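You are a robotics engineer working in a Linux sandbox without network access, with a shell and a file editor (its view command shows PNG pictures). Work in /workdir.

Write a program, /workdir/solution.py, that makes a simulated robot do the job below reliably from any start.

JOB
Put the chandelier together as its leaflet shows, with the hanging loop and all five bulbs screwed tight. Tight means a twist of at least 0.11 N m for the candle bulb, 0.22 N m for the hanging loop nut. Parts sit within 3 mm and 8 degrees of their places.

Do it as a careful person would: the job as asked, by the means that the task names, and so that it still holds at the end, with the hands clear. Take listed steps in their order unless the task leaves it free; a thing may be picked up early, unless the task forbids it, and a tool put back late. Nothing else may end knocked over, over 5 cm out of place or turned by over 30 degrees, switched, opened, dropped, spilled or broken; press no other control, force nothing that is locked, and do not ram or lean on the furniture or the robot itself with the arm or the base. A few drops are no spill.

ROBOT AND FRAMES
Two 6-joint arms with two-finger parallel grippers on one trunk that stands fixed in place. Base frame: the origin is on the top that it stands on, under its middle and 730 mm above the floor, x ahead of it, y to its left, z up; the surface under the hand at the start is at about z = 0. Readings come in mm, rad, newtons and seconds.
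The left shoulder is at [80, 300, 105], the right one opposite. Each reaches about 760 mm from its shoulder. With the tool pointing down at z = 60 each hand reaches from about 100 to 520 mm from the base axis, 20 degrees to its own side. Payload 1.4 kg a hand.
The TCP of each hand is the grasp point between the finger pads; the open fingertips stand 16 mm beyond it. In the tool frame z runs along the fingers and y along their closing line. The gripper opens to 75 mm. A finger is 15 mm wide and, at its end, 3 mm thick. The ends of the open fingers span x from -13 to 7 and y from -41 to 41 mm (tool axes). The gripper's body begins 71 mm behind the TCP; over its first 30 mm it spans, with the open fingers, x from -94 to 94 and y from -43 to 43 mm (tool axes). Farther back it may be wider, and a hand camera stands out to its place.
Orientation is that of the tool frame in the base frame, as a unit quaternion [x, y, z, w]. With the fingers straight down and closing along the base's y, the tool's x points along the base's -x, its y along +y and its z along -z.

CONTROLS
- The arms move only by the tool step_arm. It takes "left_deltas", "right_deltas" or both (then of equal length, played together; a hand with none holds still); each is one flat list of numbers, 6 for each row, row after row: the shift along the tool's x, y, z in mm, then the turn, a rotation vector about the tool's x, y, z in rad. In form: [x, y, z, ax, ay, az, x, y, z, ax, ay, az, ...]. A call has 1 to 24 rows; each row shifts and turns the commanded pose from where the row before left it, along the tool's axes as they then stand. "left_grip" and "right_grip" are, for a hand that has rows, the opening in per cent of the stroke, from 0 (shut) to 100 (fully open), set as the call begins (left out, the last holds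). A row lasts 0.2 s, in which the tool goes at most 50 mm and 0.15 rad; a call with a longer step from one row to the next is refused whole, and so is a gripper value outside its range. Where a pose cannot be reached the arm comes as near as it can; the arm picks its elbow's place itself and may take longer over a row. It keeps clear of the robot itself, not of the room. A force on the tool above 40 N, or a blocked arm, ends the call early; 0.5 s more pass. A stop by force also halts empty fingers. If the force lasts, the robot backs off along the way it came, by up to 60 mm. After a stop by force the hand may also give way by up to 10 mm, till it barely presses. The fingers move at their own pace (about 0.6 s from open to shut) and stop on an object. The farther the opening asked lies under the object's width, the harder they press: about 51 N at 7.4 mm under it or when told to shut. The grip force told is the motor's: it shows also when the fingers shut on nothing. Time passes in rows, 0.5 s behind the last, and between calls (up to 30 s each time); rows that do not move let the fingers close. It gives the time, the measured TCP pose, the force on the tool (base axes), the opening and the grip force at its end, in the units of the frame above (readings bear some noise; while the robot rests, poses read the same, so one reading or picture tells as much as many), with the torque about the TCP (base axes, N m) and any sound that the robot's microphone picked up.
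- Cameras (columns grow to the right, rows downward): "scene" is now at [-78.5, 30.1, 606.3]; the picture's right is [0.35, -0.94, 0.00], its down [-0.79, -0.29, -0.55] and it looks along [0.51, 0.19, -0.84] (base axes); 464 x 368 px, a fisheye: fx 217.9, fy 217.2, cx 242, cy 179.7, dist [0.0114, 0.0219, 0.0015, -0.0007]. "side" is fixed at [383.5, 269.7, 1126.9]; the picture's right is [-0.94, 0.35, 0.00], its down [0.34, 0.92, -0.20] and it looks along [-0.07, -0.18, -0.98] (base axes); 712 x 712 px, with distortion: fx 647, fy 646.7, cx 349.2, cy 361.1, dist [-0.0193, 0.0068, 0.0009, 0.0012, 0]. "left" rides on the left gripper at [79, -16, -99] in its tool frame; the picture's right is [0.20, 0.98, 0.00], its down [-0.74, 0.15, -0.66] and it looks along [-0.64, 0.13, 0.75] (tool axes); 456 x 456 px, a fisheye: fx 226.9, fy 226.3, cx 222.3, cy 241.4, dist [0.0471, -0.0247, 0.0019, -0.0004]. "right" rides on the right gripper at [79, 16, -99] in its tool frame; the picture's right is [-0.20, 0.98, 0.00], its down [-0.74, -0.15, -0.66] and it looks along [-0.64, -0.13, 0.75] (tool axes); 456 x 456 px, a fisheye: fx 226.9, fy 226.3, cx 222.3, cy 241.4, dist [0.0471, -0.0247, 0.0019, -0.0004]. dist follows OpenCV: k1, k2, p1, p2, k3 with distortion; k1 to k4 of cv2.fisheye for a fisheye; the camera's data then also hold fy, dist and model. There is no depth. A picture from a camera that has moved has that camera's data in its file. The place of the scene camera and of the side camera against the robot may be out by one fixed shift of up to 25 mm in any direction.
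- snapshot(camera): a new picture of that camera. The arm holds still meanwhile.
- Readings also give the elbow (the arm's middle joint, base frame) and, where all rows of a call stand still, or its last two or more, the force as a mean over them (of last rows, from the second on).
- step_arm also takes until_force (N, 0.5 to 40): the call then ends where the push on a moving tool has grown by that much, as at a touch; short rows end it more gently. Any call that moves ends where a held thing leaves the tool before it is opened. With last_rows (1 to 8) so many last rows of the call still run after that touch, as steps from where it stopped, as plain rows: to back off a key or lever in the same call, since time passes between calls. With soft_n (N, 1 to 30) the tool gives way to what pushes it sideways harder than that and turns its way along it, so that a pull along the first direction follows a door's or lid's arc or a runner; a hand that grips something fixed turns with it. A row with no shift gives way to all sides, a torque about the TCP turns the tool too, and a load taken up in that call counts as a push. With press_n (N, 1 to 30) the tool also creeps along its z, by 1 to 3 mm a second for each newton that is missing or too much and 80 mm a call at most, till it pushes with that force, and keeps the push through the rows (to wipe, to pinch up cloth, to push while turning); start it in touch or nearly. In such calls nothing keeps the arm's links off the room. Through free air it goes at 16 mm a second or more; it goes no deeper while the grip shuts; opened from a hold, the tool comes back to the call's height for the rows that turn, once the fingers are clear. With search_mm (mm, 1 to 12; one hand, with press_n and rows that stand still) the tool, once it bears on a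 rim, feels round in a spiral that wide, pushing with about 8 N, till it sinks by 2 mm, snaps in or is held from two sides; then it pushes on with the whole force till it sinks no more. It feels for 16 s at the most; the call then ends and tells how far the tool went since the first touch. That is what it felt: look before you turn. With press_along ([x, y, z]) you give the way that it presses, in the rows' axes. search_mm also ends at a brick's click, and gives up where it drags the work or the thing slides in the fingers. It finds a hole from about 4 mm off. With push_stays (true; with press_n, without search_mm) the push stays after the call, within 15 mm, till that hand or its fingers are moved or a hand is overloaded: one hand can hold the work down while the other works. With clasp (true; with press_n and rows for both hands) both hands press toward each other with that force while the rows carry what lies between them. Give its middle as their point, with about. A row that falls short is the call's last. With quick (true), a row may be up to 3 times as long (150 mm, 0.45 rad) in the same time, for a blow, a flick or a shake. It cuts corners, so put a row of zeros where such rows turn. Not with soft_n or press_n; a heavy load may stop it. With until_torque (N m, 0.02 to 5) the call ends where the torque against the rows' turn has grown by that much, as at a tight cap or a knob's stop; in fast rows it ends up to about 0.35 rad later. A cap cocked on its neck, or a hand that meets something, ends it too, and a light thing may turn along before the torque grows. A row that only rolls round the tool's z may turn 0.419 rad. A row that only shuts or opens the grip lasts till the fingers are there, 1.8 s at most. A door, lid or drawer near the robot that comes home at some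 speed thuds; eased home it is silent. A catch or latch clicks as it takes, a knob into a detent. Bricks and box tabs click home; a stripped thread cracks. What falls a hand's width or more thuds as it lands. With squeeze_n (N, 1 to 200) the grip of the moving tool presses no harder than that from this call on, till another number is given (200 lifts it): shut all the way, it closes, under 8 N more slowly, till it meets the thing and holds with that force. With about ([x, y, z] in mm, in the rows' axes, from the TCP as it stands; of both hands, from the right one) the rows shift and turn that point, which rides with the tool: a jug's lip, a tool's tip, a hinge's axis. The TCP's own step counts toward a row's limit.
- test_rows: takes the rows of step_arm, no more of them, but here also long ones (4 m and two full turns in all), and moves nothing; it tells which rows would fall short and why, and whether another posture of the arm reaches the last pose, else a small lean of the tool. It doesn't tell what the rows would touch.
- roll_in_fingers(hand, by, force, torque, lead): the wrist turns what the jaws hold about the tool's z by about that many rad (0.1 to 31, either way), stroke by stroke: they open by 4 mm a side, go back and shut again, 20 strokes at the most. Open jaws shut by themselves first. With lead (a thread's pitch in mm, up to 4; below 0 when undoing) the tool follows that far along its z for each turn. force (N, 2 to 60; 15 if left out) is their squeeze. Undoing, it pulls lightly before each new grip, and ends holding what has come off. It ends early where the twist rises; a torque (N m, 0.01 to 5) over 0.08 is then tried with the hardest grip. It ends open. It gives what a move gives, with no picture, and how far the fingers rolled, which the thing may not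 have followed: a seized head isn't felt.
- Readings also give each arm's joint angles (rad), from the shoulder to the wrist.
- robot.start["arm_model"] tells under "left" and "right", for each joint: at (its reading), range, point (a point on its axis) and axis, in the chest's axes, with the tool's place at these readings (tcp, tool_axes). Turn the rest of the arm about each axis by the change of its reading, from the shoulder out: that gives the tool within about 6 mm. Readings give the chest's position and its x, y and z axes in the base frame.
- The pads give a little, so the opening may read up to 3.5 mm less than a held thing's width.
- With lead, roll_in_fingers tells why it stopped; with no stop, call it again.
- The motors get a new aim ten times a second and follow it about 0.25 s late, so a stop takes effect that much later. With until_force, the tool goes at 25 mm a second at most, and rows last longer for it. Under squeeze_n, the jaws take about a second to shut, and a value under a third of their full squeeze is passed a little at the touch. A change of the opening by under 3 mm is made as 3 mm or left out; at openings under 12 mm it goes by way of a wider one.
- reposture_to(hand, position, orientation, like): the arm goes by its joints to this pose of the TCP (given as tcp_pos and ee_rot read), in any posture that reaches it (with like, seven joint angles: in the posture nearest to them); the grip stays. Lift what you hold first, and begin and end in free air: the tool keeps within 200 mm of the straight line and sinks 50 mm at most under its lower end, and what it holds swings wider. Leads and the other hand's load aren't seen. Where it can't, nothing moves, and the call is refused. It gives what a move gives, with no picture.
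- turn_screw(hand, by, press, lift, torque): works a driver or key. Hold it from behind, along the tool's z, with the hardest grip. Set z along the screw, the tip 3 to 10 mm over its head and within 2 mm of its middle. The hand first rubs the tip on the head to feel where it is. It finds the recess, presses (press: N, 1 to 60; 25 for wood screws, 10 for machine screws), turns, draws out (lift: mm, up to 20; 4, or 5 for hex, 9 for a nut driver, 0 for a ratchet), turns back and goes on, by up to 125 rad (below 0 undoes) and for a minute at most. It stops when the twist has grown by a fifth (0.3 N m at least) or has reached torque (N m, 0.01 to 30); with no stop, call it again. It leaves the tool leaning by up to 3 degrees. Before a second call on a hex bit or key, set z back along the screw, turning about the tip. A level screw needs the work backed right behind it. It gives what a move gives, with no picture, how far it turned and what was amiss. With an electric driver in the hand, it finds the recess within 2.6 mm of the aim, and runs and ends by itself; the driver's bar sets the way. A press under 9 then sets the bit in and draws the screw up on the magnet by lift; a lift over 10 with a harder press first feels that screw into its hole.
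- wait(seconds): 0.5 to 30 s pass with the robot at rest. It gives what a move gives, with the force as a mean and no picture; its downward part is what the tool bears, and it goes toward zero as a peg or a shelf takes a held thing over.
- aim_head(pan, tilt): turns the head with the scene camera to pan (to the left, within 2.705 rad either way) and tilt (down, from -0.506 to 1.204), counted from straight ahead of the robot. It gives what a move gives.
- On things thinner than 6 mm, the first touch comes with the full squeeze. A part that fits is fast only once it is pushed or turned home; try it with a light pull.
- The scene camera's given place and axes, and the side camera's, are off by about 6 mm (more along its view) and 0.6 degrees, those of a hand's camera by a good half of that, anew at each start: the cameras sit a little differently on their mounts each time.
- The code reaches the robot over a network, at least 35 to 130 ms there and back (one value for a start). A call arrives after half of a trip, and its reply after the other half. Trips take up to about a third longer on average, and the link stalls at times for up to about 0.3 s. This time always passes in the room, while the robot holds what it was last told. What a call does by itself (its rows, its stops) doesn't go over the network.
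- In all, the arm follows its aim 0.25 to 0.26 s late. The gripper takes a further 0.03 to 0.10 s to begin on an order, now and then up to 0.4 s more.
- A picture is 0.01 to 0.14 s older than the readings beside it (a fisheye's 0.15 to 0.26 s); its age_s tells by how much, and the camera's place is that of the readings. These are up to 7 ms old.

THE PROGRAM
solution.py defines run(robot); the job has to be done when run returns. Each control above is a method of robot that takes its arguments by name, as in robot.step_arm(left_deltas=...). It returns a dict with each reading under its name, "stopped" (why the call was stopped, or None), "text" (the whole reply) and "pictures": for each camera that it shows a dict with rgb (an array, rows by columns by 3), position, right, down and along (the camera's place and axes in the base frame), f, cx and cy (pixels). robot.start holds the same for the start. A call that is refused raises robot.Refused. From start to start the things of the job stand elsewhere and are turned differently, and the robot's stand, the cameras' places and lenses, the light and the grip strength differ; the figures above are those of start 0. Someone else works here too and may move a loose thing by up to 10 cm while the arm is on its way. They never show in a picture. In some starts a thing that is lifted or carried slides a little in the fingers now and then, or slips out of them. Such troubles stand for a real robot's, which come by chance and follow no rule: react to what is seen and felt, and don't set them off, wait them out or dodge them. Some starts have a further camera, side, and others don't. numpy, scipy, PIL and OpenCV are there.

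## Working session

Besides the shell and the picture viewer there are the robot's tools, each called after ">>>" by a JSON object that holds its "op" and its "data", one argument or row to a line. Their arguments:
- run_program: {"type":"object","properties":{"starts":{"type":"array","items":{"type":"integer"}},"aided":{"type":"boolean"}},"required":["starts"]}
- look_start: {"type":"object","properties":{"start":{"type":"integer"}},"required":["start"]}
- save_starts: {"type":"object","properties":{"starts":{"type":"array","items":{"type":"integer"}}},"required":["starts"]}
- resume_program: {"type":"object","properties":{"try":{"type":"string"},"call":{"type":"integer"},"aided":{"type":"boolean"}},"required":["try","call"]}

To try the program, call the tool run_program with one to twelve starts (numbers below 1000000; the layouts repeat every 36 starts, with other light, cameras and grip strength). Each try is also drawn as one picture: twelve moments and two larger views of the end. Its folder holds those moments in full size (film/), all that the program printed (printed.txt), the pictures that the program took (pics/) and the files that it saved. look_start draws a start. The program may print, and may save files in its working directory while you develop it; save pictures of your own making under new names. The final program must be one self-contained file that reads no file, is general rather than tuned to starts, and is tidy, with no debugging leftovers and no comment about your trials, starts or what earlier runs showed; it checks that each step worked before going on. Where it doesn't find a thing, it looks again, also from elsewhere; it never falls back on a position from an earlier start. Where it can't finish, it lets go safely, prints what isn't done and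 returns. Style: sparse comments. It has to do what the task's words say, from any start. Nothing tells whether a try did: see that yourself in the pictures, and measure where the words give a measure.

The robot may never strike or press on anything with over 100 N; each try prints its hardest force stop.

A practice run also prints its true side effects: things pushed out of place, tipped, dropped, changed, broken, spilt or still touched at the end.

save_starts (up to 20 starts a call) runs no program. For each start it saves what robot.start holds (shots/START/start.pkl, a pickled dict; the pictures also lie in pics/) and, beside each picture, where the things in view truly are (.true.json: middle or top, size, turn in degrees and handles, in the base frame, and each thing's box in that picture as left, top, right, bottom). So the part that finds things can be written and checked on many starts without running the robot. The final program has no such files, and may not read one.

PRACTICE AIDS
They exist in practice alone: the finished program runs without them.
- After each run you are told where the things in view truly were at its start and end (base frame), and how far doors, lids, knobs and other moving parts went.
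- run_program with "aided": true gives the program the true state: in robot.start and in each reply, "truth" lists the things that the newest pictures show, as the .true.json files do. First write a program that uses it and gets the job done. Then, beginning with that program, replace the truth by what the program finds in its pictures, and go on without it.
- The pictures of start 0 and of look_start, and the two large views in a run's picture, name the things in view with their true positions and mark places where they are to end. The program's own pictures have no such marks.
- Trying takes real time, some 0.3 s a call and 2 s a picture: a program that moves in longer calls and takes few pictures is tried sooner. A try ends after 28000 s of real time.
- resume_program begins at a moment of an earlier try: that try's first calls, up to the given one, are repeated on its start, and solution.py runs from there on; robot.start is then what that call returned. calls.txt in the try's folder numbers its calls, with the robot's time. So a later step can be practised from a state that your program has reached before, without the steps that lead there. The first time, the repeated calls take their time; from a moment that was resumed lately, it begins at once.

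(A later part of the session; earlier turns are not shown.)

View /workdir/view/a.png

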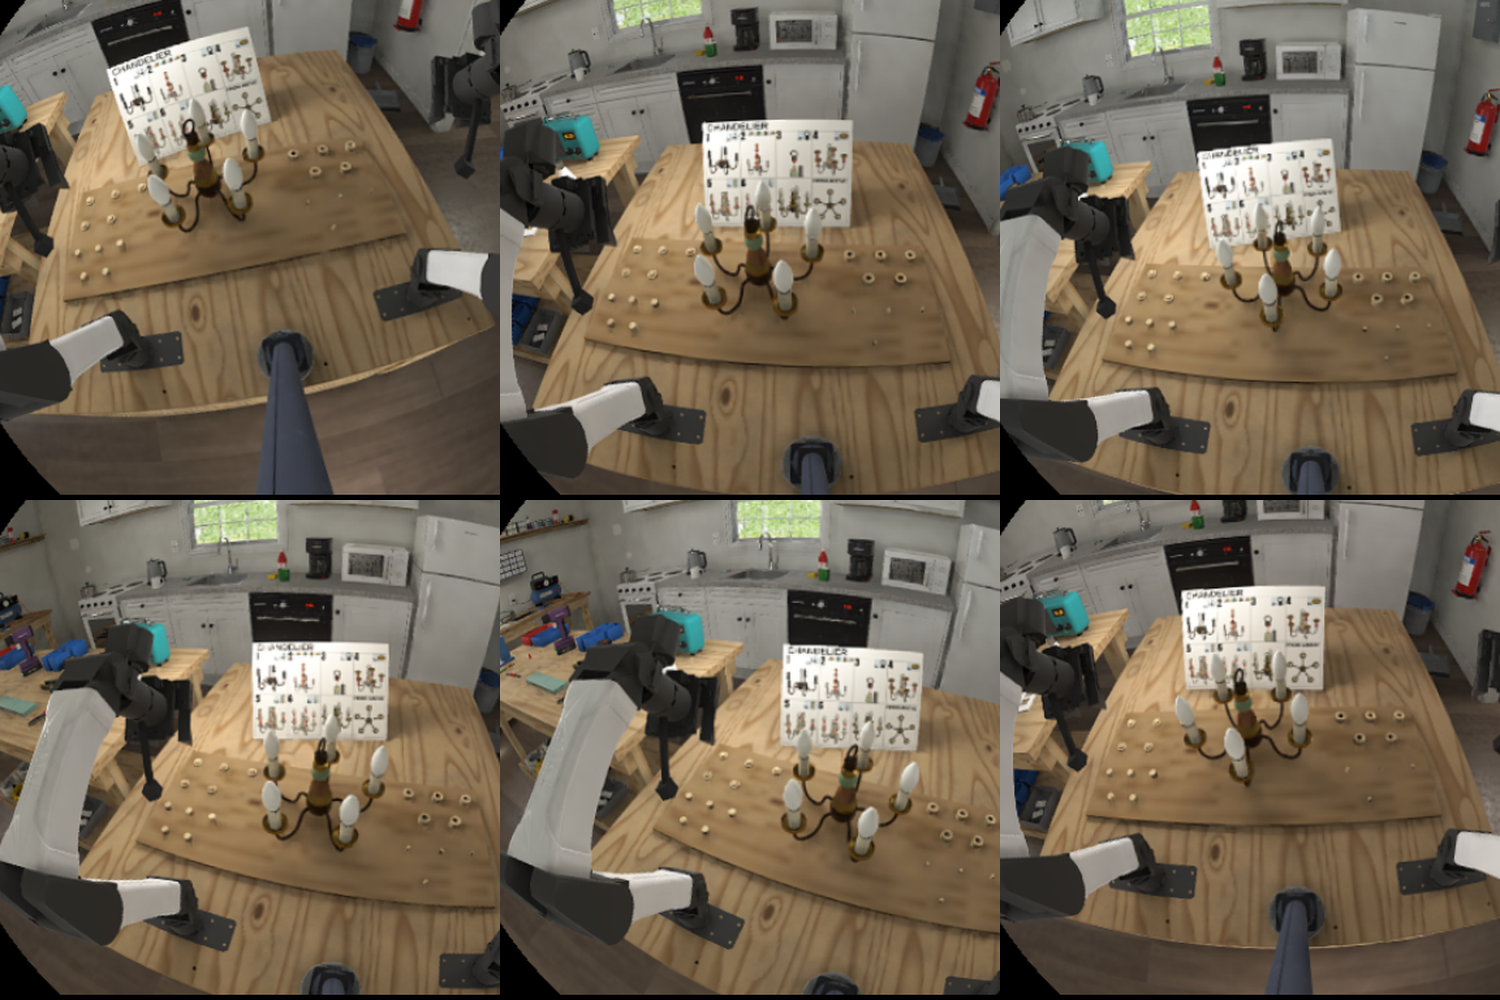

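```bash
cd /workdir && sed -n 1,620p solution.py
```

```text
"""Assembles the chandelier with two soft arms, guided by the hand cameras.

Known shapes are fitted to edges in the pictures. This calibrates the arms, finds the
parts, and lines a held part up with its seat. Lengths are mm and angles rad.
"""
import itertools
import re
from collections import Counter, namedtuple
from contextlib import suppress
from functools import cached_property

import cv2
import numpy as np
from scipy.spatial import ConvexHull
from scipy.spatial.transform import Rotation

cv2.setNumThreads(1)

# ---------------------------------------------------------------- geometry

UP = np.array([0.0, 0.0, 1.0])
EYE = np.eye(4)
norm = np.linalg.norm


def unit(v):
    v = np.asarray(v, float)
    return v / (norm(v, axis=-1, keepdims=True) + 1e-12)


def wrap(angle):
    return (angle + np.pi) % (2 * np.pi) - np.pi


def turn(axis, angle):
    """Rotation about coordinate axis 0, 1 or 2, as a pose; angle may be an array."""
    angle = np.asarray(angle, float)
    T = np.tile(EYE, angle.shape + (1, 1))
    i, j = (axis + 1) % 3, (axis + 2) % 3
    T[..., i, i] = T[..., j, j] = np.cos(angle)
    T[..., j, i] = np.sin(angle)
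    T[..., i, j] = -T[..., j, i]
    return T


def shift(x, y=None, z=None):
    p = np.asarray(x, float) if y is None else np.stack(np.broadcast_arrays(x, y, z), -1)
    T = np.tile(EYE, p.shape[:-1] + (1, 1))
    T[..., :3, 3] = p
    return T


def inverse(T):
    out = np.zeros_like(T)
    out[..., :3, :3] = np.swapaxes(T[..., :3, :3], -1, -2)
    out[..., :3, 3] = -np.einsum("...ji,...j->...i", T[..., :3, :3], T[..., :3, 3])
    out[..., 3, 3] = 1
    return out


def apply(T, points):
    return np.asarray(points, float) @ T[:3, :3].T + T[:3, 3]


def twist(x):
    """The pose with shift x[:3] and rotation vector x[3:]."""
    T = shift(x[:3])
    T[:3, :3] = cv2.Rodrigues(np.array(x[3:6], float))[0]
    return T


def untwist(T):
    return np.r_[T[:3, 3], Rotation.from_matrix(T[:3, :3]).as_rotvec()]


def nudged(T, x):
    """T shifted by x[:3] and turned about its own origin by x[3:], both in outer axes."""
    out = twist(np.r_[0, 0, 0, x[3:6]]) @ T
    out[:3, 3] = T[:3, 3] + x[:3]
    return out


def offset(A, B):
    """The x for which nudged(A, x) is B."""
    return np.r_[B[:3, 3] - A[:3, 3], Rotation.from_matrix(B[:3, :3] @ A[:3, :3].T).as_rotvec()]


def along(point, axis):
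    """A pose at point with its z along axis and its x level."""
    z = unit(axis)
    x = np.cross(UP, z)
    x = unit(x) if norm(x) > 1e-6 else np.array([1.0, 0, 0])
    T = shift(point)
    T[:3, :3] = np.stack([x, np.cross(z, x), z], 1)
    return T


def angle_between(a, b):
    return np.arccos(np.clip(np.sum(unit(a) * unit(b), -1), -1, 1))


# ---------------------------------------------------------------- kinematics

SIDES = {"left": 1, "right": -1}
LOW = np.array([-2.5, -1.5, -1.5, -3.05, -1.5, -2.02])
HIGH = np.array([2.5, 2.0, 1.4, -0.07, 1.5, 2.02])
LINKS = [(0, 0, 0), (20, 0, 0), (0, 0, 264), (245, 0, 60), (0, 0, -74), (0, 0, 0)]
AXES = [2, 1, 1, 1, 0, 2]
FLIP = turn(1, np.pi)
FLANGE = shift(-44, 0, -166.25) @ FLIP


def shoulder(side):
    return np.array([60.0, 300.0 * SIDES[side], 105.0])


def link_poses(side, q):
    """The poses of the six links and of the tool; q may hold many postures."""
    q = np.asarray(q, float)
    T, out = shift(shoulder(side)), []
    for i in range(6):
        T = T @ shift(LINKS[i]) @ turn(AXES[i], q[..., i])
        out.append(T)
    return out + [T @ FLANGE]


def forward(side, q):
    return link_poses(side, q)[-1]


def jacobian(side, q):
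    poses = link_poses(side, q)
    axes = np.array([T[:3, a] for T, a in zip(poses, AXES)])
    arms = poses[-1][:3, 3] - np.array([T[:3, 3] for T in poses[:6]])
    return np.vstack([np.cross(axes, arms).T, axes.T])


def solve_joints(side, T, zero=0.0):
    """Joint angles for tool poses T, and how far each posture stays inside its limits."""
    W = T @ inverse(FLANGE)
    w = W[..., :3, 3] - shoulder(side)
    q1 = np.arctan2(w[..., 1], w[..., 0])
    M = turn(2, -q1) @ W
    q5 = np.arcsin(np.clip(-M[..., 1, 2], -1, 1))
    pitch = np.arctan2(M[..., 0, 2], M[..., 2, 2])
    q6 = np.arctan2(M[..., 1, 0], M[..., 1, 1])
    x = np.hypot(w[..., 0], w[..., 1]) - 20 + 74 * np.sin(pitch)
    z = w[..., 2] + 74 * np.cos(pitch)
    fore = np.hypot(245, 60)
    c = (x * x + z * z - 264 ** 2 - fore ** 2) / (2 * 264 * fore)
    bend = np.arccos(np.clip(c, -1, 1))
    q2 = np.arctan2(x, z) - np.arctan2(fore * np.sin(bend), 264 + fore * np.cos(bend))
    q3 = bend - np.arctan2(245, 60)
    q = np.stack([q1, q2, q3, pitch - q2 - q3, q5, q6], -1)
    room = np.minimum(q - zero - LOW, HIGH - q + zero).min(-1)
    stretch = np.maximum(bend - 0.3, (bend - 0.3) / 6)
    room = np.minimum(room, np.minimum(stretch, (np.hypot(w[..., 0], w[..., 1]) - 40) / 200))
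    return q, room


def tool_pose(point, heading, tilt, roll=0.0):
    """The tool at point, leaning by tilt from straight down so as to point toward heading."""
    return shift(point) @ turn(2, heading) @ turn(1, -np.asarray(tilt)) @ turn(2, roll) @ FLIP


# ---------------------------------------------------------------- shapes
# distance() is the signed distance of points. outline() gives, for an eye, points on the
# shape's edges, their outward directions across the line of sight, whether each is an inner
# crease, and the finish that lies inside it.


class Field:
    """Tabulated distance to a line in a plane, negative inside if the line is closed."""
    CELL, RIM = 0.5, 12

    def __init__(self, line, closed):
        self.low = line.min(0) - self.RIM
        self.size = np.ceil((np.ptp(line, axis=0) + 2 * self.RIM) / self.CELL)
        grid = np.stack(np.meshgrid(*[np.arange(n + 1) for n in self.size], indexing="ij"), -1)
        grid = grid * self.CELL + self.low
        ends = np.roll(line, -1, 0)
        d = np.full(grid.shape[:2], 1e9)
        inside = np.zeros(d.shape, bool)
        for a, b in zip(line, ends if closed else ends[:-1]):
            if a[0] or b[0] or not closed:
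                t = np.clip((grid - a) @ (b - a) / ((b - a) @ (b - a)), 0, 1)
                d = np.minimum(d, norm(grid - a - t[..., None] * (b - a), axis=-1))
            if closed and a[1] != b[1]:
                cross = a[0] + (grid[..., 1] - a[1]) * (b[0] - a[0]) / (b[1] - a[1])
                inside ^= ((a[1] > grid[..., 1]) != (b[1] > grid[..., 1])) & (grid[..., 0] < cross)
        self.table = np.where(inside, -d, d).astype(np.float32)

    def __call__(self, u, v):
        u, v = (u - self.low[0]) / self.CELL, (v - self.low[1]) / self.CELL
        i, j = np.clip(u, 0, self.size[0]), np.clip(v, 0, self.size[1])
        d = self.table[(i + 0.5).astype(int), (j + 0.5).astype(int)]
        return d + self.CELL * np.hypot(u - i, v - j)


def spread(lengths, step):
    """Evenly spaced samples on pieces of these lengths: the piece and the fraction of each."""
    counts = np.maximum(np.round(lengths / step), 1).astype(int)
    piece = np.repeat(np.arange(len(counts)), counts)
    first = np.cumsum(counts) - counts
    return piece, (np.arange(len(piece)) - first[piece] + 0.5) / counts[piece]


def joined(outlines):
    return tuple(np.concatenate(x) for x in zip(*outlines))


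class Lathe:
    """A turned shape. Its profile of (radius, height) runs anticlockwise."""

    def __init__(self, profile, finish):
        self.line = np.array(profile, float)
        self.finish = finish
        self.steps = np.roll(self.line, -1, 0) - self.line
        self.normals = unit(self.steps[:, ::-1] * [1, -1])
        self.centre = UP * (self.line[:, 1].min() + self.line[:, 1].max()) / 2
        self.radius = norm(self.line - self.centre[1:], axis=1).max()

    @cached_property
    def field(self):
        return Field(self.line, True)

    def distance(self, p):
        return self.field(np.hypot(p[..., 0], p[..., 1]), p[..., 2])

    def outline(self, eye, step):
        def spun(rz, phi):
            return np.stack([rz[:, 0] * np.cos(phi), rz[:, 0] * np.sin(phi), rz[:, 1]], 1)

        k, t = spread(norm(self.steps, axis=1), step)
        rz, n = self.line[k] + t[:, None] * self.steps[k], self.normals[k]
        c = (n[:, 0] * rz[:, 0] + n[:, 1] * (rz[:, 1] - eye[2])) / (n[:, 0] * norm(eye[:2]) + 1e-9)
        ok = (abs(c) < 1) & (rz[:, 0] > 0)
        half = np.arccos(c[ok])
        phi = np.arctan2(eye[1], eye[0]) + np.r_[half, -half]
        flank, flank_n = spun(np.tile(rz[ok], (2, 1)), phi), spun(np.tile(n[ok], (2, 1)), phi)

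        k, t = spread(2 * np.pi * self.line[:, 0], step)
        phi = 2 * np.pi * t
        before, after = self.normals[k - 1], self.normals[k]
        rim, n1, n2 = spun(self.line[k], phi), spun(before, phi), spun(after, phi)
        front1, front2 = ((eye - rim) * n1).sum(1) > 0, ((eye - rim) * n2).sum(1) > 0
        convex = before[:, 0] * after[:, 1] > before[:, 1] * after[:, 0]
        crease = front1 & front2 & ((before * after).sum(1) < 0.8)
        ok = ((front1 != front2) & convex | crease) & (self.line[k, 0] > 0)
        rim_n = unit(np.cross(np.stack([-np.sin(phi), np.cos(phi), 0 * phi], 1), eye - rim))
        rim_n *= np.where((rim_n * (n1 + n2)).sum(1) < 0, -1, 1)[:, None]
        points = np.r_[flank, rim[ok]]
        return (points, np.r_[flank_n, rim_n[ok]], np.r_[np.zeros(len(flank), bool), crease[ok]],
                np.full(len(points), self.finish))


def rod(radius, low, high, finish):
    return Lathe([(0, low), (radius, low), (radius, high), (0, high)], finish)


class Tube:
    """A round bar bent along a line of (x, z)."""

    def __init__(self, line, thick, finish):
        self.line, self.thick, self.finish = np.array(line, float), thick, finish
        self.points = np.insert(self.line, 1, 0, axis=1)
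        self.centre = self.points.mean(0)
        self.radius = norm(self.points - self.centre, axis=1).max() + thick

    @cached_property
    def field(self):
        return Field(self.line, False)

    def distance(self, p):
        return np.hypot(self.field(p[..., 0], p[..., 2]), p[..., 1]) - self.thick

    def outline(self, eye, step):
        steps = np.diff(self.points, axis=0)
        k, t = spread(norm(steps, axis=1), step)
        mid = self.points[k] + t[:, None] * steps[k]
        n = np.cross(unit(steps[k]), unit(eye - mid))
        ok = norm(n, axis=1) > 0.4
        mid, n = np.tile(mid[ok], (2, 1)), np.r_[unit(n[ok]), -unit(n[ok])]
        return mid + self.thick * n, n, np.zeros(len(n), bool), np.full(len(n), self.finish)


class Block:
    """The convex hull of some corners."""

    def __init__(self, corners, finish):
        self.corners, self.finish = np.array(corners, float), finish
        hull = ConvexHull(self.corners)
        self.planes = np.unique(hull.equations.round(6), axis=0)
        self.centre = (self.corners.min(0) + self.corners.max(0)) / 2
        self.radius = norm(self.corners - self.centre, axis=1).max()
        edges = [(*np.delete(hull.simplices[f], i), f, g) for f, row in enumerate(hull.neighbors)
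                 for i, g in enumerate(row) if f < g]
        a, b, f, g = np.array(edges).T
        real = (hull.equations[f, :3] * hull.equations[g, :3]).sum(1) < 0.99999
        self.edges = (self.corners[a[real]], self.corners[b[real]],
                      hull.equations[f[real], :3], hull.equations[g[real], :3])

    def distance(self, p):
        return (self.planes[:, :3] @ p.reshape(-1, 3).T + self.planes[:, 3:]).max(0).reshape(p.shape[:-1])

    def outline(self, eye, step):
        k, t = spread(norm(self.edges[1] - self.edges[0], axis=1), step)
        a, b, n1, n2 = (x[k] for x in self.edges)
        p = a + t[:, None] * (b - a)
        front1, front2 = ((eye - p) * n1).sum(1) > 0, ((eye - p) * n2).sum(1) > 0
        crease = front1 & front2 & ((n1 * n2).sum(1) < 0.8)
        ok = (front1 != front2) | crease
        n = unit(np.cross(b - a, eye - p))
        n *= np.where((n * (n1 + n2)).sum(1) < 0, -1, 1)[:, None]
        return p[ok], n[ok], crease[ok], np.full(ok.sum(), self.finish)


def box(low, high, finish):
    return Block(list(itertools.product(*zip(low, high))), finish)


class Group:
    """Shapes at poses, repeated evenly round the z axis if copies is over 1."""

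    def __init__(self, members, copies=1):
        self.members = [(s, T, inverse(T)) for s, T in members]
        self.copies = copies
        self.turns = turn(2, np.arange(copies) * 2 * np.pi / copies)
        centres = np.array([apply(R @ T, s.centre) for R in self.turns for s, T in members])
        radii = np.array([s.radius for _ in self.turns for s, _ in members])[:, None]
        self.centre = ((centres - radii).min(0) + (centres + radii).max(0)) / 2
        self.radius = (norm(centres - self.centre, axis=1) + radii[:, 0]).max()

    def distance(self, p):
        if self.copies > 1:
            r = np.hypot(p[..., 0], p[..., 1])
            phi = wrap(np.arctan2(p[..., 1], p[..., 0]) * self.copies) / self.copies
            p = np.stack([r * np.cos(phi), r * np.sin(phi), p[..., 2]], -1)
        return np.min([s.distance(apply(back, p)) for s, _, back in self.members], 0)

    def outline(self, eye, step):
        out = []
        for R, (s, T, _) in itertools.product(self.turns, self.members):
            T = R @ T
            p, n, crease, finish = s.outline(apply(inverse(T), eye), step)
            out.append((apply(T, p), n @ T[:3, :3].T, crease, finish))
        return joined(out)


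def skin(shape, step=6.0):
    """Points spread over the surface of a turned shape or a group of them."""
    if isinstance(shape, Group):
        return np.vstack([apply(T, skin(s, step)) for s, T, _ in shape.members])
    k, t = spread(norm(shape.steps, axis=1), 1.5 * step)
    rings = shape.line[k] + (t - 0.5 / np.bincount(k)[k])[:, None] * shape.steps[k]
    k, t = spread(2 * np.pi * rings[:, 0], step)
    return np.stack([rings[k, 0] * np.cos(2 * np.pi * t), rings[k, 0] * np.sin(2 * np.pi * t), rings[k, 1]], 1)


class Thing:
    """A shape at a pose, to be given a berth of margin."""

    def __init__(self, shape, pose, kind=None, margin=0.0):
        self.shape, self.pose, self.kind, self.margin = shape, pose, kind, margin

    @property
    def centre(self):
        return apply(self.pose, self.shape.centre)

    @property
    def axis(self):
        return self.pose[:3, 2]

    def distance(self, p):
        return self.shape.distance((p - self.pose[:3, 3]) @ self.pose[:3, :3])

    def hides(self, points, eye, slack=0.4):
        """Which points lie behind this thing as seen from eye."""
        length = norm(eye - points, axis=1)
        ray = (eye - points) / length[:, None]
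        rel = self.centre - points
        mid = (rel * ray).sum(1)
        half = np.sqrt(np.maximum(self.shape.radius ** 2 - (rel * rel).sum(1) + mid ** 2, 0))
        first, last = np.maximum(mid - half, 1.5), np.minimum(mid + half, length - 15)
        near = np.flatnonzero((half > 0) & (last > first))
        out = np.zeros(len(points), bool)
        if len(near):
            t = np.linspace(0, 1, int(min(self.shape.radius / 1.2, 50)) + 4) ** 1.3
            t = first[near, None] + (last - first)[near, None] * t
            p = points[near, None] + t[..., None] * ray[near, None]
            out[near] = (self.distance(p) < np.minimum(t / 40, 1.0) - slack - 0.3).any(1)
        return out


# ---------------------------------------------------------------- the chandelier and its jig

BRONZE, BLACK, STEEL, BRASS, CREAM, GLASS, WALNUT, GREEN, PINE, PLY, GREY, PAPER, SHADE, GLARE = range(14)
BOARD_TOP = 12.0
ARM_SPAN = 122.0
SOCKET_TOP, COLLAR_TOP, HUB_TOP, STEM_TOP, HOLDER_TOP = 140.0, 80.0, 75.0, 206.0, 16.2

HUB = Lathe([(0, 10.6), (12.4, 19), (23.9, 35), (30, 48), (30, 68.5), (20.4, 75), (0, 75)], BRONZE)
STEM = Lathe([(0, 75), (4.8, 75), (4.8, 204.5), (3.5, 206), (0, 206)], STEEL)
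SOCKET = Lathe([(0, 80), (9.8, 80), (9.8, 140), (7.5, 140), (5.5, 138), (5.5, 128), (0, 128)], BLACK)
COLLAR = Lathe([(0, 69.5), (4.7, 69.5), (14, 76.3), (14, 80), (0, 80)], BRONZE)
BOW = Tube([(29.2, 59.6), (36.8, 61.5), (44.3, 61.5), (51.1, 55.6), (55.3, 44), (59.6, 29.9), (66, 17.1), (73.8, 8.1),
            (83.7, 4.3), (94.6, 4.1), (105.1, 8.2), (113.6, 17.2), (119.4, 30.6), (121.9, 45.7), (122, 70)],
           3.9, BRONZE)
FRAME = Group([(HUB, EYE), (STEM, EYE),
               (Group([(SOCKET, shift(ARM_SPAN, 0, 0)), (COLLAR, shift(ARM_SPAN, 0, 0)), (BOW, EYE)], 5), EYE)])

NUT = Lathe([(5.1, 0), (13.1, 0), (13.1, 17.2), (0, 17.2), (0, 16), (5.1, 16)], BRONZE)
RING = Lathe([(15.75 + 2.9 * np.cos(a), 2.9 * np.sin(a)) for a in np.arange(10) * np.pi / 5], BRONZE)
RING_HEIGHT = 35.9
SHAPES = {
    "foot": Lathe([(5.3, 0), (27, 0), (27, 9), (11, 16), (5.3, 16)], BRASS),
    "vase": Lathe([(5.3, 0), (12.4, 0), (19.6, 5.9), (22, 15), (20.2, 25), (16.2, 36), (10.9, 50), (5.3, 50)], WALNUT),
    "ball": Lathe([(5.5, 0)] + [(19.1 * np.cos(a), 17 + 19.6 * np.sin(a)) for a in np.linspace(-1.05, 1.05, 11)]
                  + [(5.5, 34)], GREEN),
    "neck": Lathe([(5.3, 0), (16, 0), (16, 8.9), (9, 15), (5.3, 15)], BRASS),
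    "loop": Group([(NUT, EYE), (RING, shift(0, 0, RING_HEIGHT) @ turn(1, np.pi / 2))]),
    "cup": Lathe([(10.8, 0), (13.7, 0), (26, 4.7), (26, 14), (25, 14), (25, 5.3), (14, 2.7), (10.8, 2.7)], BRASS),
    "sleeve": Lathe([(10.8, 0), (12.5, 0), (12.5, 56), (10.8, 56)], CREAM),
    "bulb": Group([(Lathe([(0, -1), (2, -1), (5.4, 1), (5.4, 11), (0, 11)], STEEL), EYE),
                   (Lathe([(0, 11), (9.1, 11), (11, 15), (14.7, 24), (16.9, 34), (17.5, 44), (16.3, 54), (14.1, 64),
                           (10.1, 74), (5.3, 83), (1.7, 87.2), (0, 87.2)], GLASS), EYE)]),
}

SKINS = {kind: skin(shape) for kind, shape in SHAPES.items()}
COUNTS = Counter(foot=1, vase=1, ball=1, neck=1, loop=1, cup=5, sleeve=5, bulb=5)
COLUMN = ("foot", "vase", "ball", "neck")
FINISHES = {"foot": [BRASS], "vase": [WALNUT], "ball": [GREEN], "neck": [BRASS], "loop": [BRONZE],
            "cup": [BRASS], "sleeve": [CREAM], "bulb": [GLASS]}

BOARD_SIZE = np.array([169.5, 420.0])
PEGS = [(Lathe([(7.2, 0), (14, 0), (14, 16.2), (7.2, 16.2)], PINE),
         [(120, -215), (120, -295), (120, -375), (45, -255), (45, -335)]),
        (Lathe([(0, 0), (4, 0), (4, 10), (0, 10)], PINE), [(-40, -215), (-40, -295), (-40, -375), (-120, -255)]),
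        (Lathe([(0, 0), (8.6, 0), (8.6, 14), (0, 14)], PINE),
         [(-50.5, 250), (-50.5, 315), (-50.5, 380), (-121, 285), (-121, 350)]),
        (Lathe([(0, 0), (12.8, 0), (12.8, 8), (8, 8), (8, 14), (0, 14)], PINE),
         [(35, 290), (35, 375), (120, 205), (120, 290), (120, 375)])]
BOARD = Group([(box((*-BOARD_SIZE, -BOARD_TOP), (*BOARD_SIZE, 0), PLY), EYE)]
              + [(peg, shift(x, y, 0)) for peg, spots in PEGS for x, y in spots])

# A higher bench with things on it stands beyond the board's left end.
NEIGHBOUR = [box((-150, 538, 0), (700, 900, 145), PINE), box((-150, 630, 0), (700, 900, 380), PINE)]
LEAFLET = Block([(x, y, z) for y in (-210, 210) for x, z in ((0, 0), (0, 5), (150, 265), (158, 262), (200, 0))], PAPER)

# Sections of a finger: z, its span in x, its outer face, and its inner face at both ends of the span.
FINGER_SECTIONS = [(16, -4.7, 6.2, 3.6, 0, 0), (0.7, -18.2, 5.2, 4.1, 0, 0.1), (-47, -58.9, 7.6, 21.4, 2.6, 1.1),
                   (-62, -80, 5.9, 24, 3.9, 2)]
FINGERS = {sign: Group([(Block([(x, sign * y, z) for z, x0, x1, outer, y0, y1 in pair
                                for x, y in ((x0, y0), (x0, outer), (x1, y1), (x1, outer))], GREY), EYE)
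                        for pair in zip(FINGER_SECTIONS, FINGER_SECTIONS[1:])]) for sign in (1, -1)}
PALM = Group([(box((-94, -62, -70), (8, 62, -60), GREY), EYE), (box((-88, -46, -92), (3, 46, -70), GREY), EYE),
              (Lathe([(0, -200), (31, -200), (31, -92), (0, -92)], GREY), shift(-44, 0, 0))])


SHOULDER, UPPER_ARM, FOREARM = rod(34, -62, 62, GREY), rod(38, -35, 300, GREY), rod(38, -35, 285, GREY)
WRIST = Group([(rod(50, -110, 35, GREY), shift(10, 0, 0)),
               (rod(32, 30, 95, GREY), shift(0, 0, -74) @ turn(1, np.pi / 2))])
CAMERA = Group([(rod(18, -130, -95, GREY), shift(86, 0, 0)), (Tube([(-20, -126), (80, -126)], 14, GREY), EYE)])
STAND = Group([(box((-34, -101, 0), (40, 101, 18), GREY), EYE), (rod(42, 0, 140, GREY), EYE),
               (rod(64, 80, 130, GREY), EYE)])
MAST = Lathe([(0, 0), (70, 0), (70, 50), (42, 140), (42, 700), (0, 700)], GREY)

# The robot doesn't let a hand, as its readings place it, come within this round either stand.
GUARD = Group([(Tube([(-82, 30), (82, 30)], 46, GREY), turn(2, np.pi / 2)), (Tube([(0, 0), (0, 128)], 58, GREY), EYE)])
GUARDS = [Thing(GUARD, shift(shoulder(side) * [1, 1, 0])) for side in SIDES]


def hand_things(tool, opening, margin=0.0):
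    fingers = [Thing(FINGERS[sign], tool @ shift(0, sign * opening / 2, 0), margin=margin) for sign in (1, -1)]
    return fingers + [Thing(PALM, tool, margin=margin)]


def camera_place(side):
    return np.array([86.0, -17.0 * SIDES[side], -110.0])


def hand_balls(side, opening):
    """Balls (x, y, z, radius) that cover a hand; those far from the fingertips have room to spare."""
    finger = [(14, 1.8, [-4, 0, 4.5]), (8, 2.1, [-9, -3, 3.5]), (0, 2.4, [-15.5, -9, -3, 3.5]),
              (-10, 4.2, [-22, -14, -6, 2]), (-21, 6.2, [-30, -20, -10, 0]), (-34, 8.5, [-39, -26, -14, -2]),
              (-48, 11, [-49, -34, -19, -4]), (-62, 13, [-80, -62, -44, -25, -6])]
    balls = [(x, s * (opening / 2 + r), z, r) for s in (1, -1) for z, r, xs in finger for x in xs]
    balls += [(x, y, -76, 18) for x in (-78, -56, -32, -8) for y in (-46, -23, 0, 23, 46)]
    balls += [(-44, 0, z, 36) for z in (-115, -150, -185)]
    balls += [(x, -10 * SIDES[side], -126, 12) for x in (5, 25, 45, 65)] + [(*camera_place(side), 24)]
    return np.array(balls, float)


LINK_BALLS = {1: [(0, 0, z, 45) for z in (130, 200, 264)],
              2: [(245 * t, 0, 60 * t, 45) for t in (0.25, 0.5, 0.75, 1)],
              3: [(25, 0, -35, 38), (66, 0, -74, 46), (0, 0, -60, 42)]}


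# ---------------------------------------------------------------- pictures and edges

LENS_RADIUS = 256
LINEAR = ((np.arange(256) / 255) ** 2.2).astype(np.float32)
RANDOM = np.random.default_rng(0)

# Per finish: mean and spread of warmth, tint and lightness, relative to the wood of the work top.
COLOURS = np.float32([
    [-0.6, -0.11, -2.6, 0.45, 0.09, 0.6], [-1.2, -0.04, -2.6, 0.3, 0.06, 0.55], [-0.85, -0.01, -0.5, 0.25, 0.04, 0.7],
    [0.85, 0.23, -1.1, 0.38, 0.1, 0.8], [-0.54, 0.05, 0.1, 0.16, 0.03, 1.0], [-0.88, 0.02, 1.1, 0.1, 0.025, 0.6],
    [0.4, -0.15, -1.3, 0.22, 0.045, 0.6], [-0.8, 0.42, -0.1, 0.15, 0.07, 0.75], [-0.19, 0.03, 0.5, 0.14, 0.03, 0.75],
    [0, 0, -0.1, 0.135, 0.03, 0.7], [-1.33, 0, -1.7, 0.2, 0.04, 0.6], [-0.95, 0.01, 1.2, 0.22, 0.04, 0.6],
    [-0.3, 0, -2.8, 0.5, 0.15, 0.7], [0.2, 0.18, 1.4, 0.5, 0.08, 0.6]])
COMMON = np.float32([1, 1, 0.3, 1, 1, 1, 1, 1, 1, 8, 1, 0.01])
USUAL_WOOD = np.float32([1.0, 0.01, -2.0])


def hues(linear):
    return np.log(linear + np.float32(0.003)) @ np.float32([[1, -0.6, 0], [0.12, 1, 1], [-1, -0.4, 0]])


def misfit_of(colour, finish, shade=1.0):
    """Squared distance of colours from a finish, in units of its spread; being too dark counts by shade."""
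    gap = (colour - COLOURS[finish, ..., :3]) / COLOURS[finish, ..., 3:]
    return gap[..., 0] ** 2 + gap[..., 1] ** 2 + np.maximum(gap[..., 2], -shade * gap[..., 2]) ** 2


class View:
    """A fisheye picture and the pose of its camera (x right, y down, z ahead)."""

    def __init__(self, picture, pose=None):
        self.rgb = np.ascontiguousarray(picture["rgb"])
        self.focal = np.array([picture["f"], picture.get("fy", picture["f"])])
        self.middle = np.array([picture["cx"], picture["cy"]])
        self.bend = np.r_[1, picture.get("dist", [0] * 4)[:4]][::-1]
        u, _, v = np.linalg.svd(np.stack([picture[k] for k in ("right", "down", "along")], 1))
        self.told = shift(picture["position"])
        self.told[:3, :3] = u @ v
        self.pose = self.told if pose is None else pose
        self.blockers, self.wood, self.share = [], USUAL_WOOD, 0.0

    @property
    def eye(self):
        return self.pose[:3, 3]

    def project(self, points):
        p = (points - self.eye) @ self.pose[:3, :3]
        r = np.hypot(p[..., 0], p[..., 1]) + 1e-9
        theta = np.minimum(np.arctan2(r, p[..., 2]), 1.6)
        return self.middle + self.focal * p[..., :2] * (theta * np.polyval(self.bend, theta ** 2) / r)[..., None]

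    def shows(self, pixels, margin=4):
        size = np.array(self.rgb.shape[1::-1])
        return ((pixels > margin) & (pixels < size - 1 - margin)).all(-1) & (
            norm(pixels - self.middle, axis=-1) < LENS_RADIUS - margin)

    def sees(self, points, others=()):
        seen = self.shows(self.project(points))
        for other in (*self.blockers, *others):
            if seen.any():
                seen[seen] = ~other.hides(points[seen], self.eye, -0.5)
        return seen

    def sample(self, pixels):
        """Linear light at these pixels."""
        flat = pixels.reshape(len(pixels), -1, 2).astype(np.float32)
        out = cv2.remap(cv2.LUT(self.rgb, LINEAR), flat, None, cv2.INTER_LINEAR, borderMode=cv2.BORDER_REPLICATE)
        return out.reshape(pixels.shape[:-1] + (3,))

    def wood_colour(self):
        """The colour of the work top, if enough of it shows."""
        spots = np.mgrid[200:520:18, -300:380:18, 6:7].reshape(3, -1).T.astype(float)
        spots = spots[self.sees(spots) & (norm(spots - self.eye, axis=1) < 600)]
        if len(spots) < 100:
            return None
        colours = hues(self.sample(self.project(spots)))
        return np.median(colours[colours[:, 0] >= np.percentile(colours[:, 0], 20)], 0)

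    @cached_property
    def chances(self):
        """For each finish, how likely each pixel is to show it (0 to 255)."""
        light = cv2.GaussianBlur(cv2.LUT(self.rgb, LINEAR), (0, 0), 0.8)
        colour = hues(light) - self.wood
        odds = np.array([COMMON[f] / COLOURS[f, 3:].prod() * (1 + misfit_of(colour, f) / 10) ** -6.5
                         for f in range(SHADE)])
        chances = odds / (odds.sum(0) + 0.1)
        white = (light.max(-1) > 0.9) * chances[[CREAM, GLASS, PAPER]].sum(0)
        chances[[CREAM, GLASS]] = np.maximum(chances[[CREAM, GLASS]], 0.8 * white)
        return (255 * chances).astype(np.uint8)

    def chance(self, finishes):
        return self.chances[list(finishes)].sum(0, dtype=np.float32) / 255


def outline_in(view, thing, others=(), spacing=3.0):
    """The visible edges of thing in view, in world axes."""
    eye = view.eye
    step = max(spacing * norm(thing.centre - eye) / view.focal[0], 0.8)
    p, n, crease, finish = thing.shape.outline(apply(inverse(thing.pose), eye), step)
    p, n = apply(thing.pose, p), n @ thing.pose[:3, :3].T
    keep = np.flatnonzero(view.sees(p, [o for o in others if o is not thing]))
    keep = keep[~thing.hides(p[keep], eye)]
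    return p[keep], n[keep], crease[keep], finish[keep]


class Edges:
    """Edge strength across a thing's predicted outline, at offsets of up to reach pixels."""

    def __init__(self, view, thing, reach, others=(), spacing=3.0):
        self.view, self.thing = view, thing
        self.points, self.normals, self.crease, self.finish = outline_in(view, thing, others, spacing)
        self.scale = norm(self.points - view.eye, axis=1) / view.focal[0]
        reach = np.ceil(reach * 2) / 2
        self.offsets = np.arange(-reach, reach + 0.1, 0.5)
        self.count = len(self.points)
        if not self.count:
            self.strength = self.places = np.zeros((0, len(self.offsets)))
            return
        base = view.project(self.points)
        across = view.project(self.points + self.normals * self.scale[:, None]) - base
        lengthwise = unit(across[:, ::-1] * [1, -1])
        steps = np.arange(-reach - 2.5, reach + 2.6, 0.5)
```

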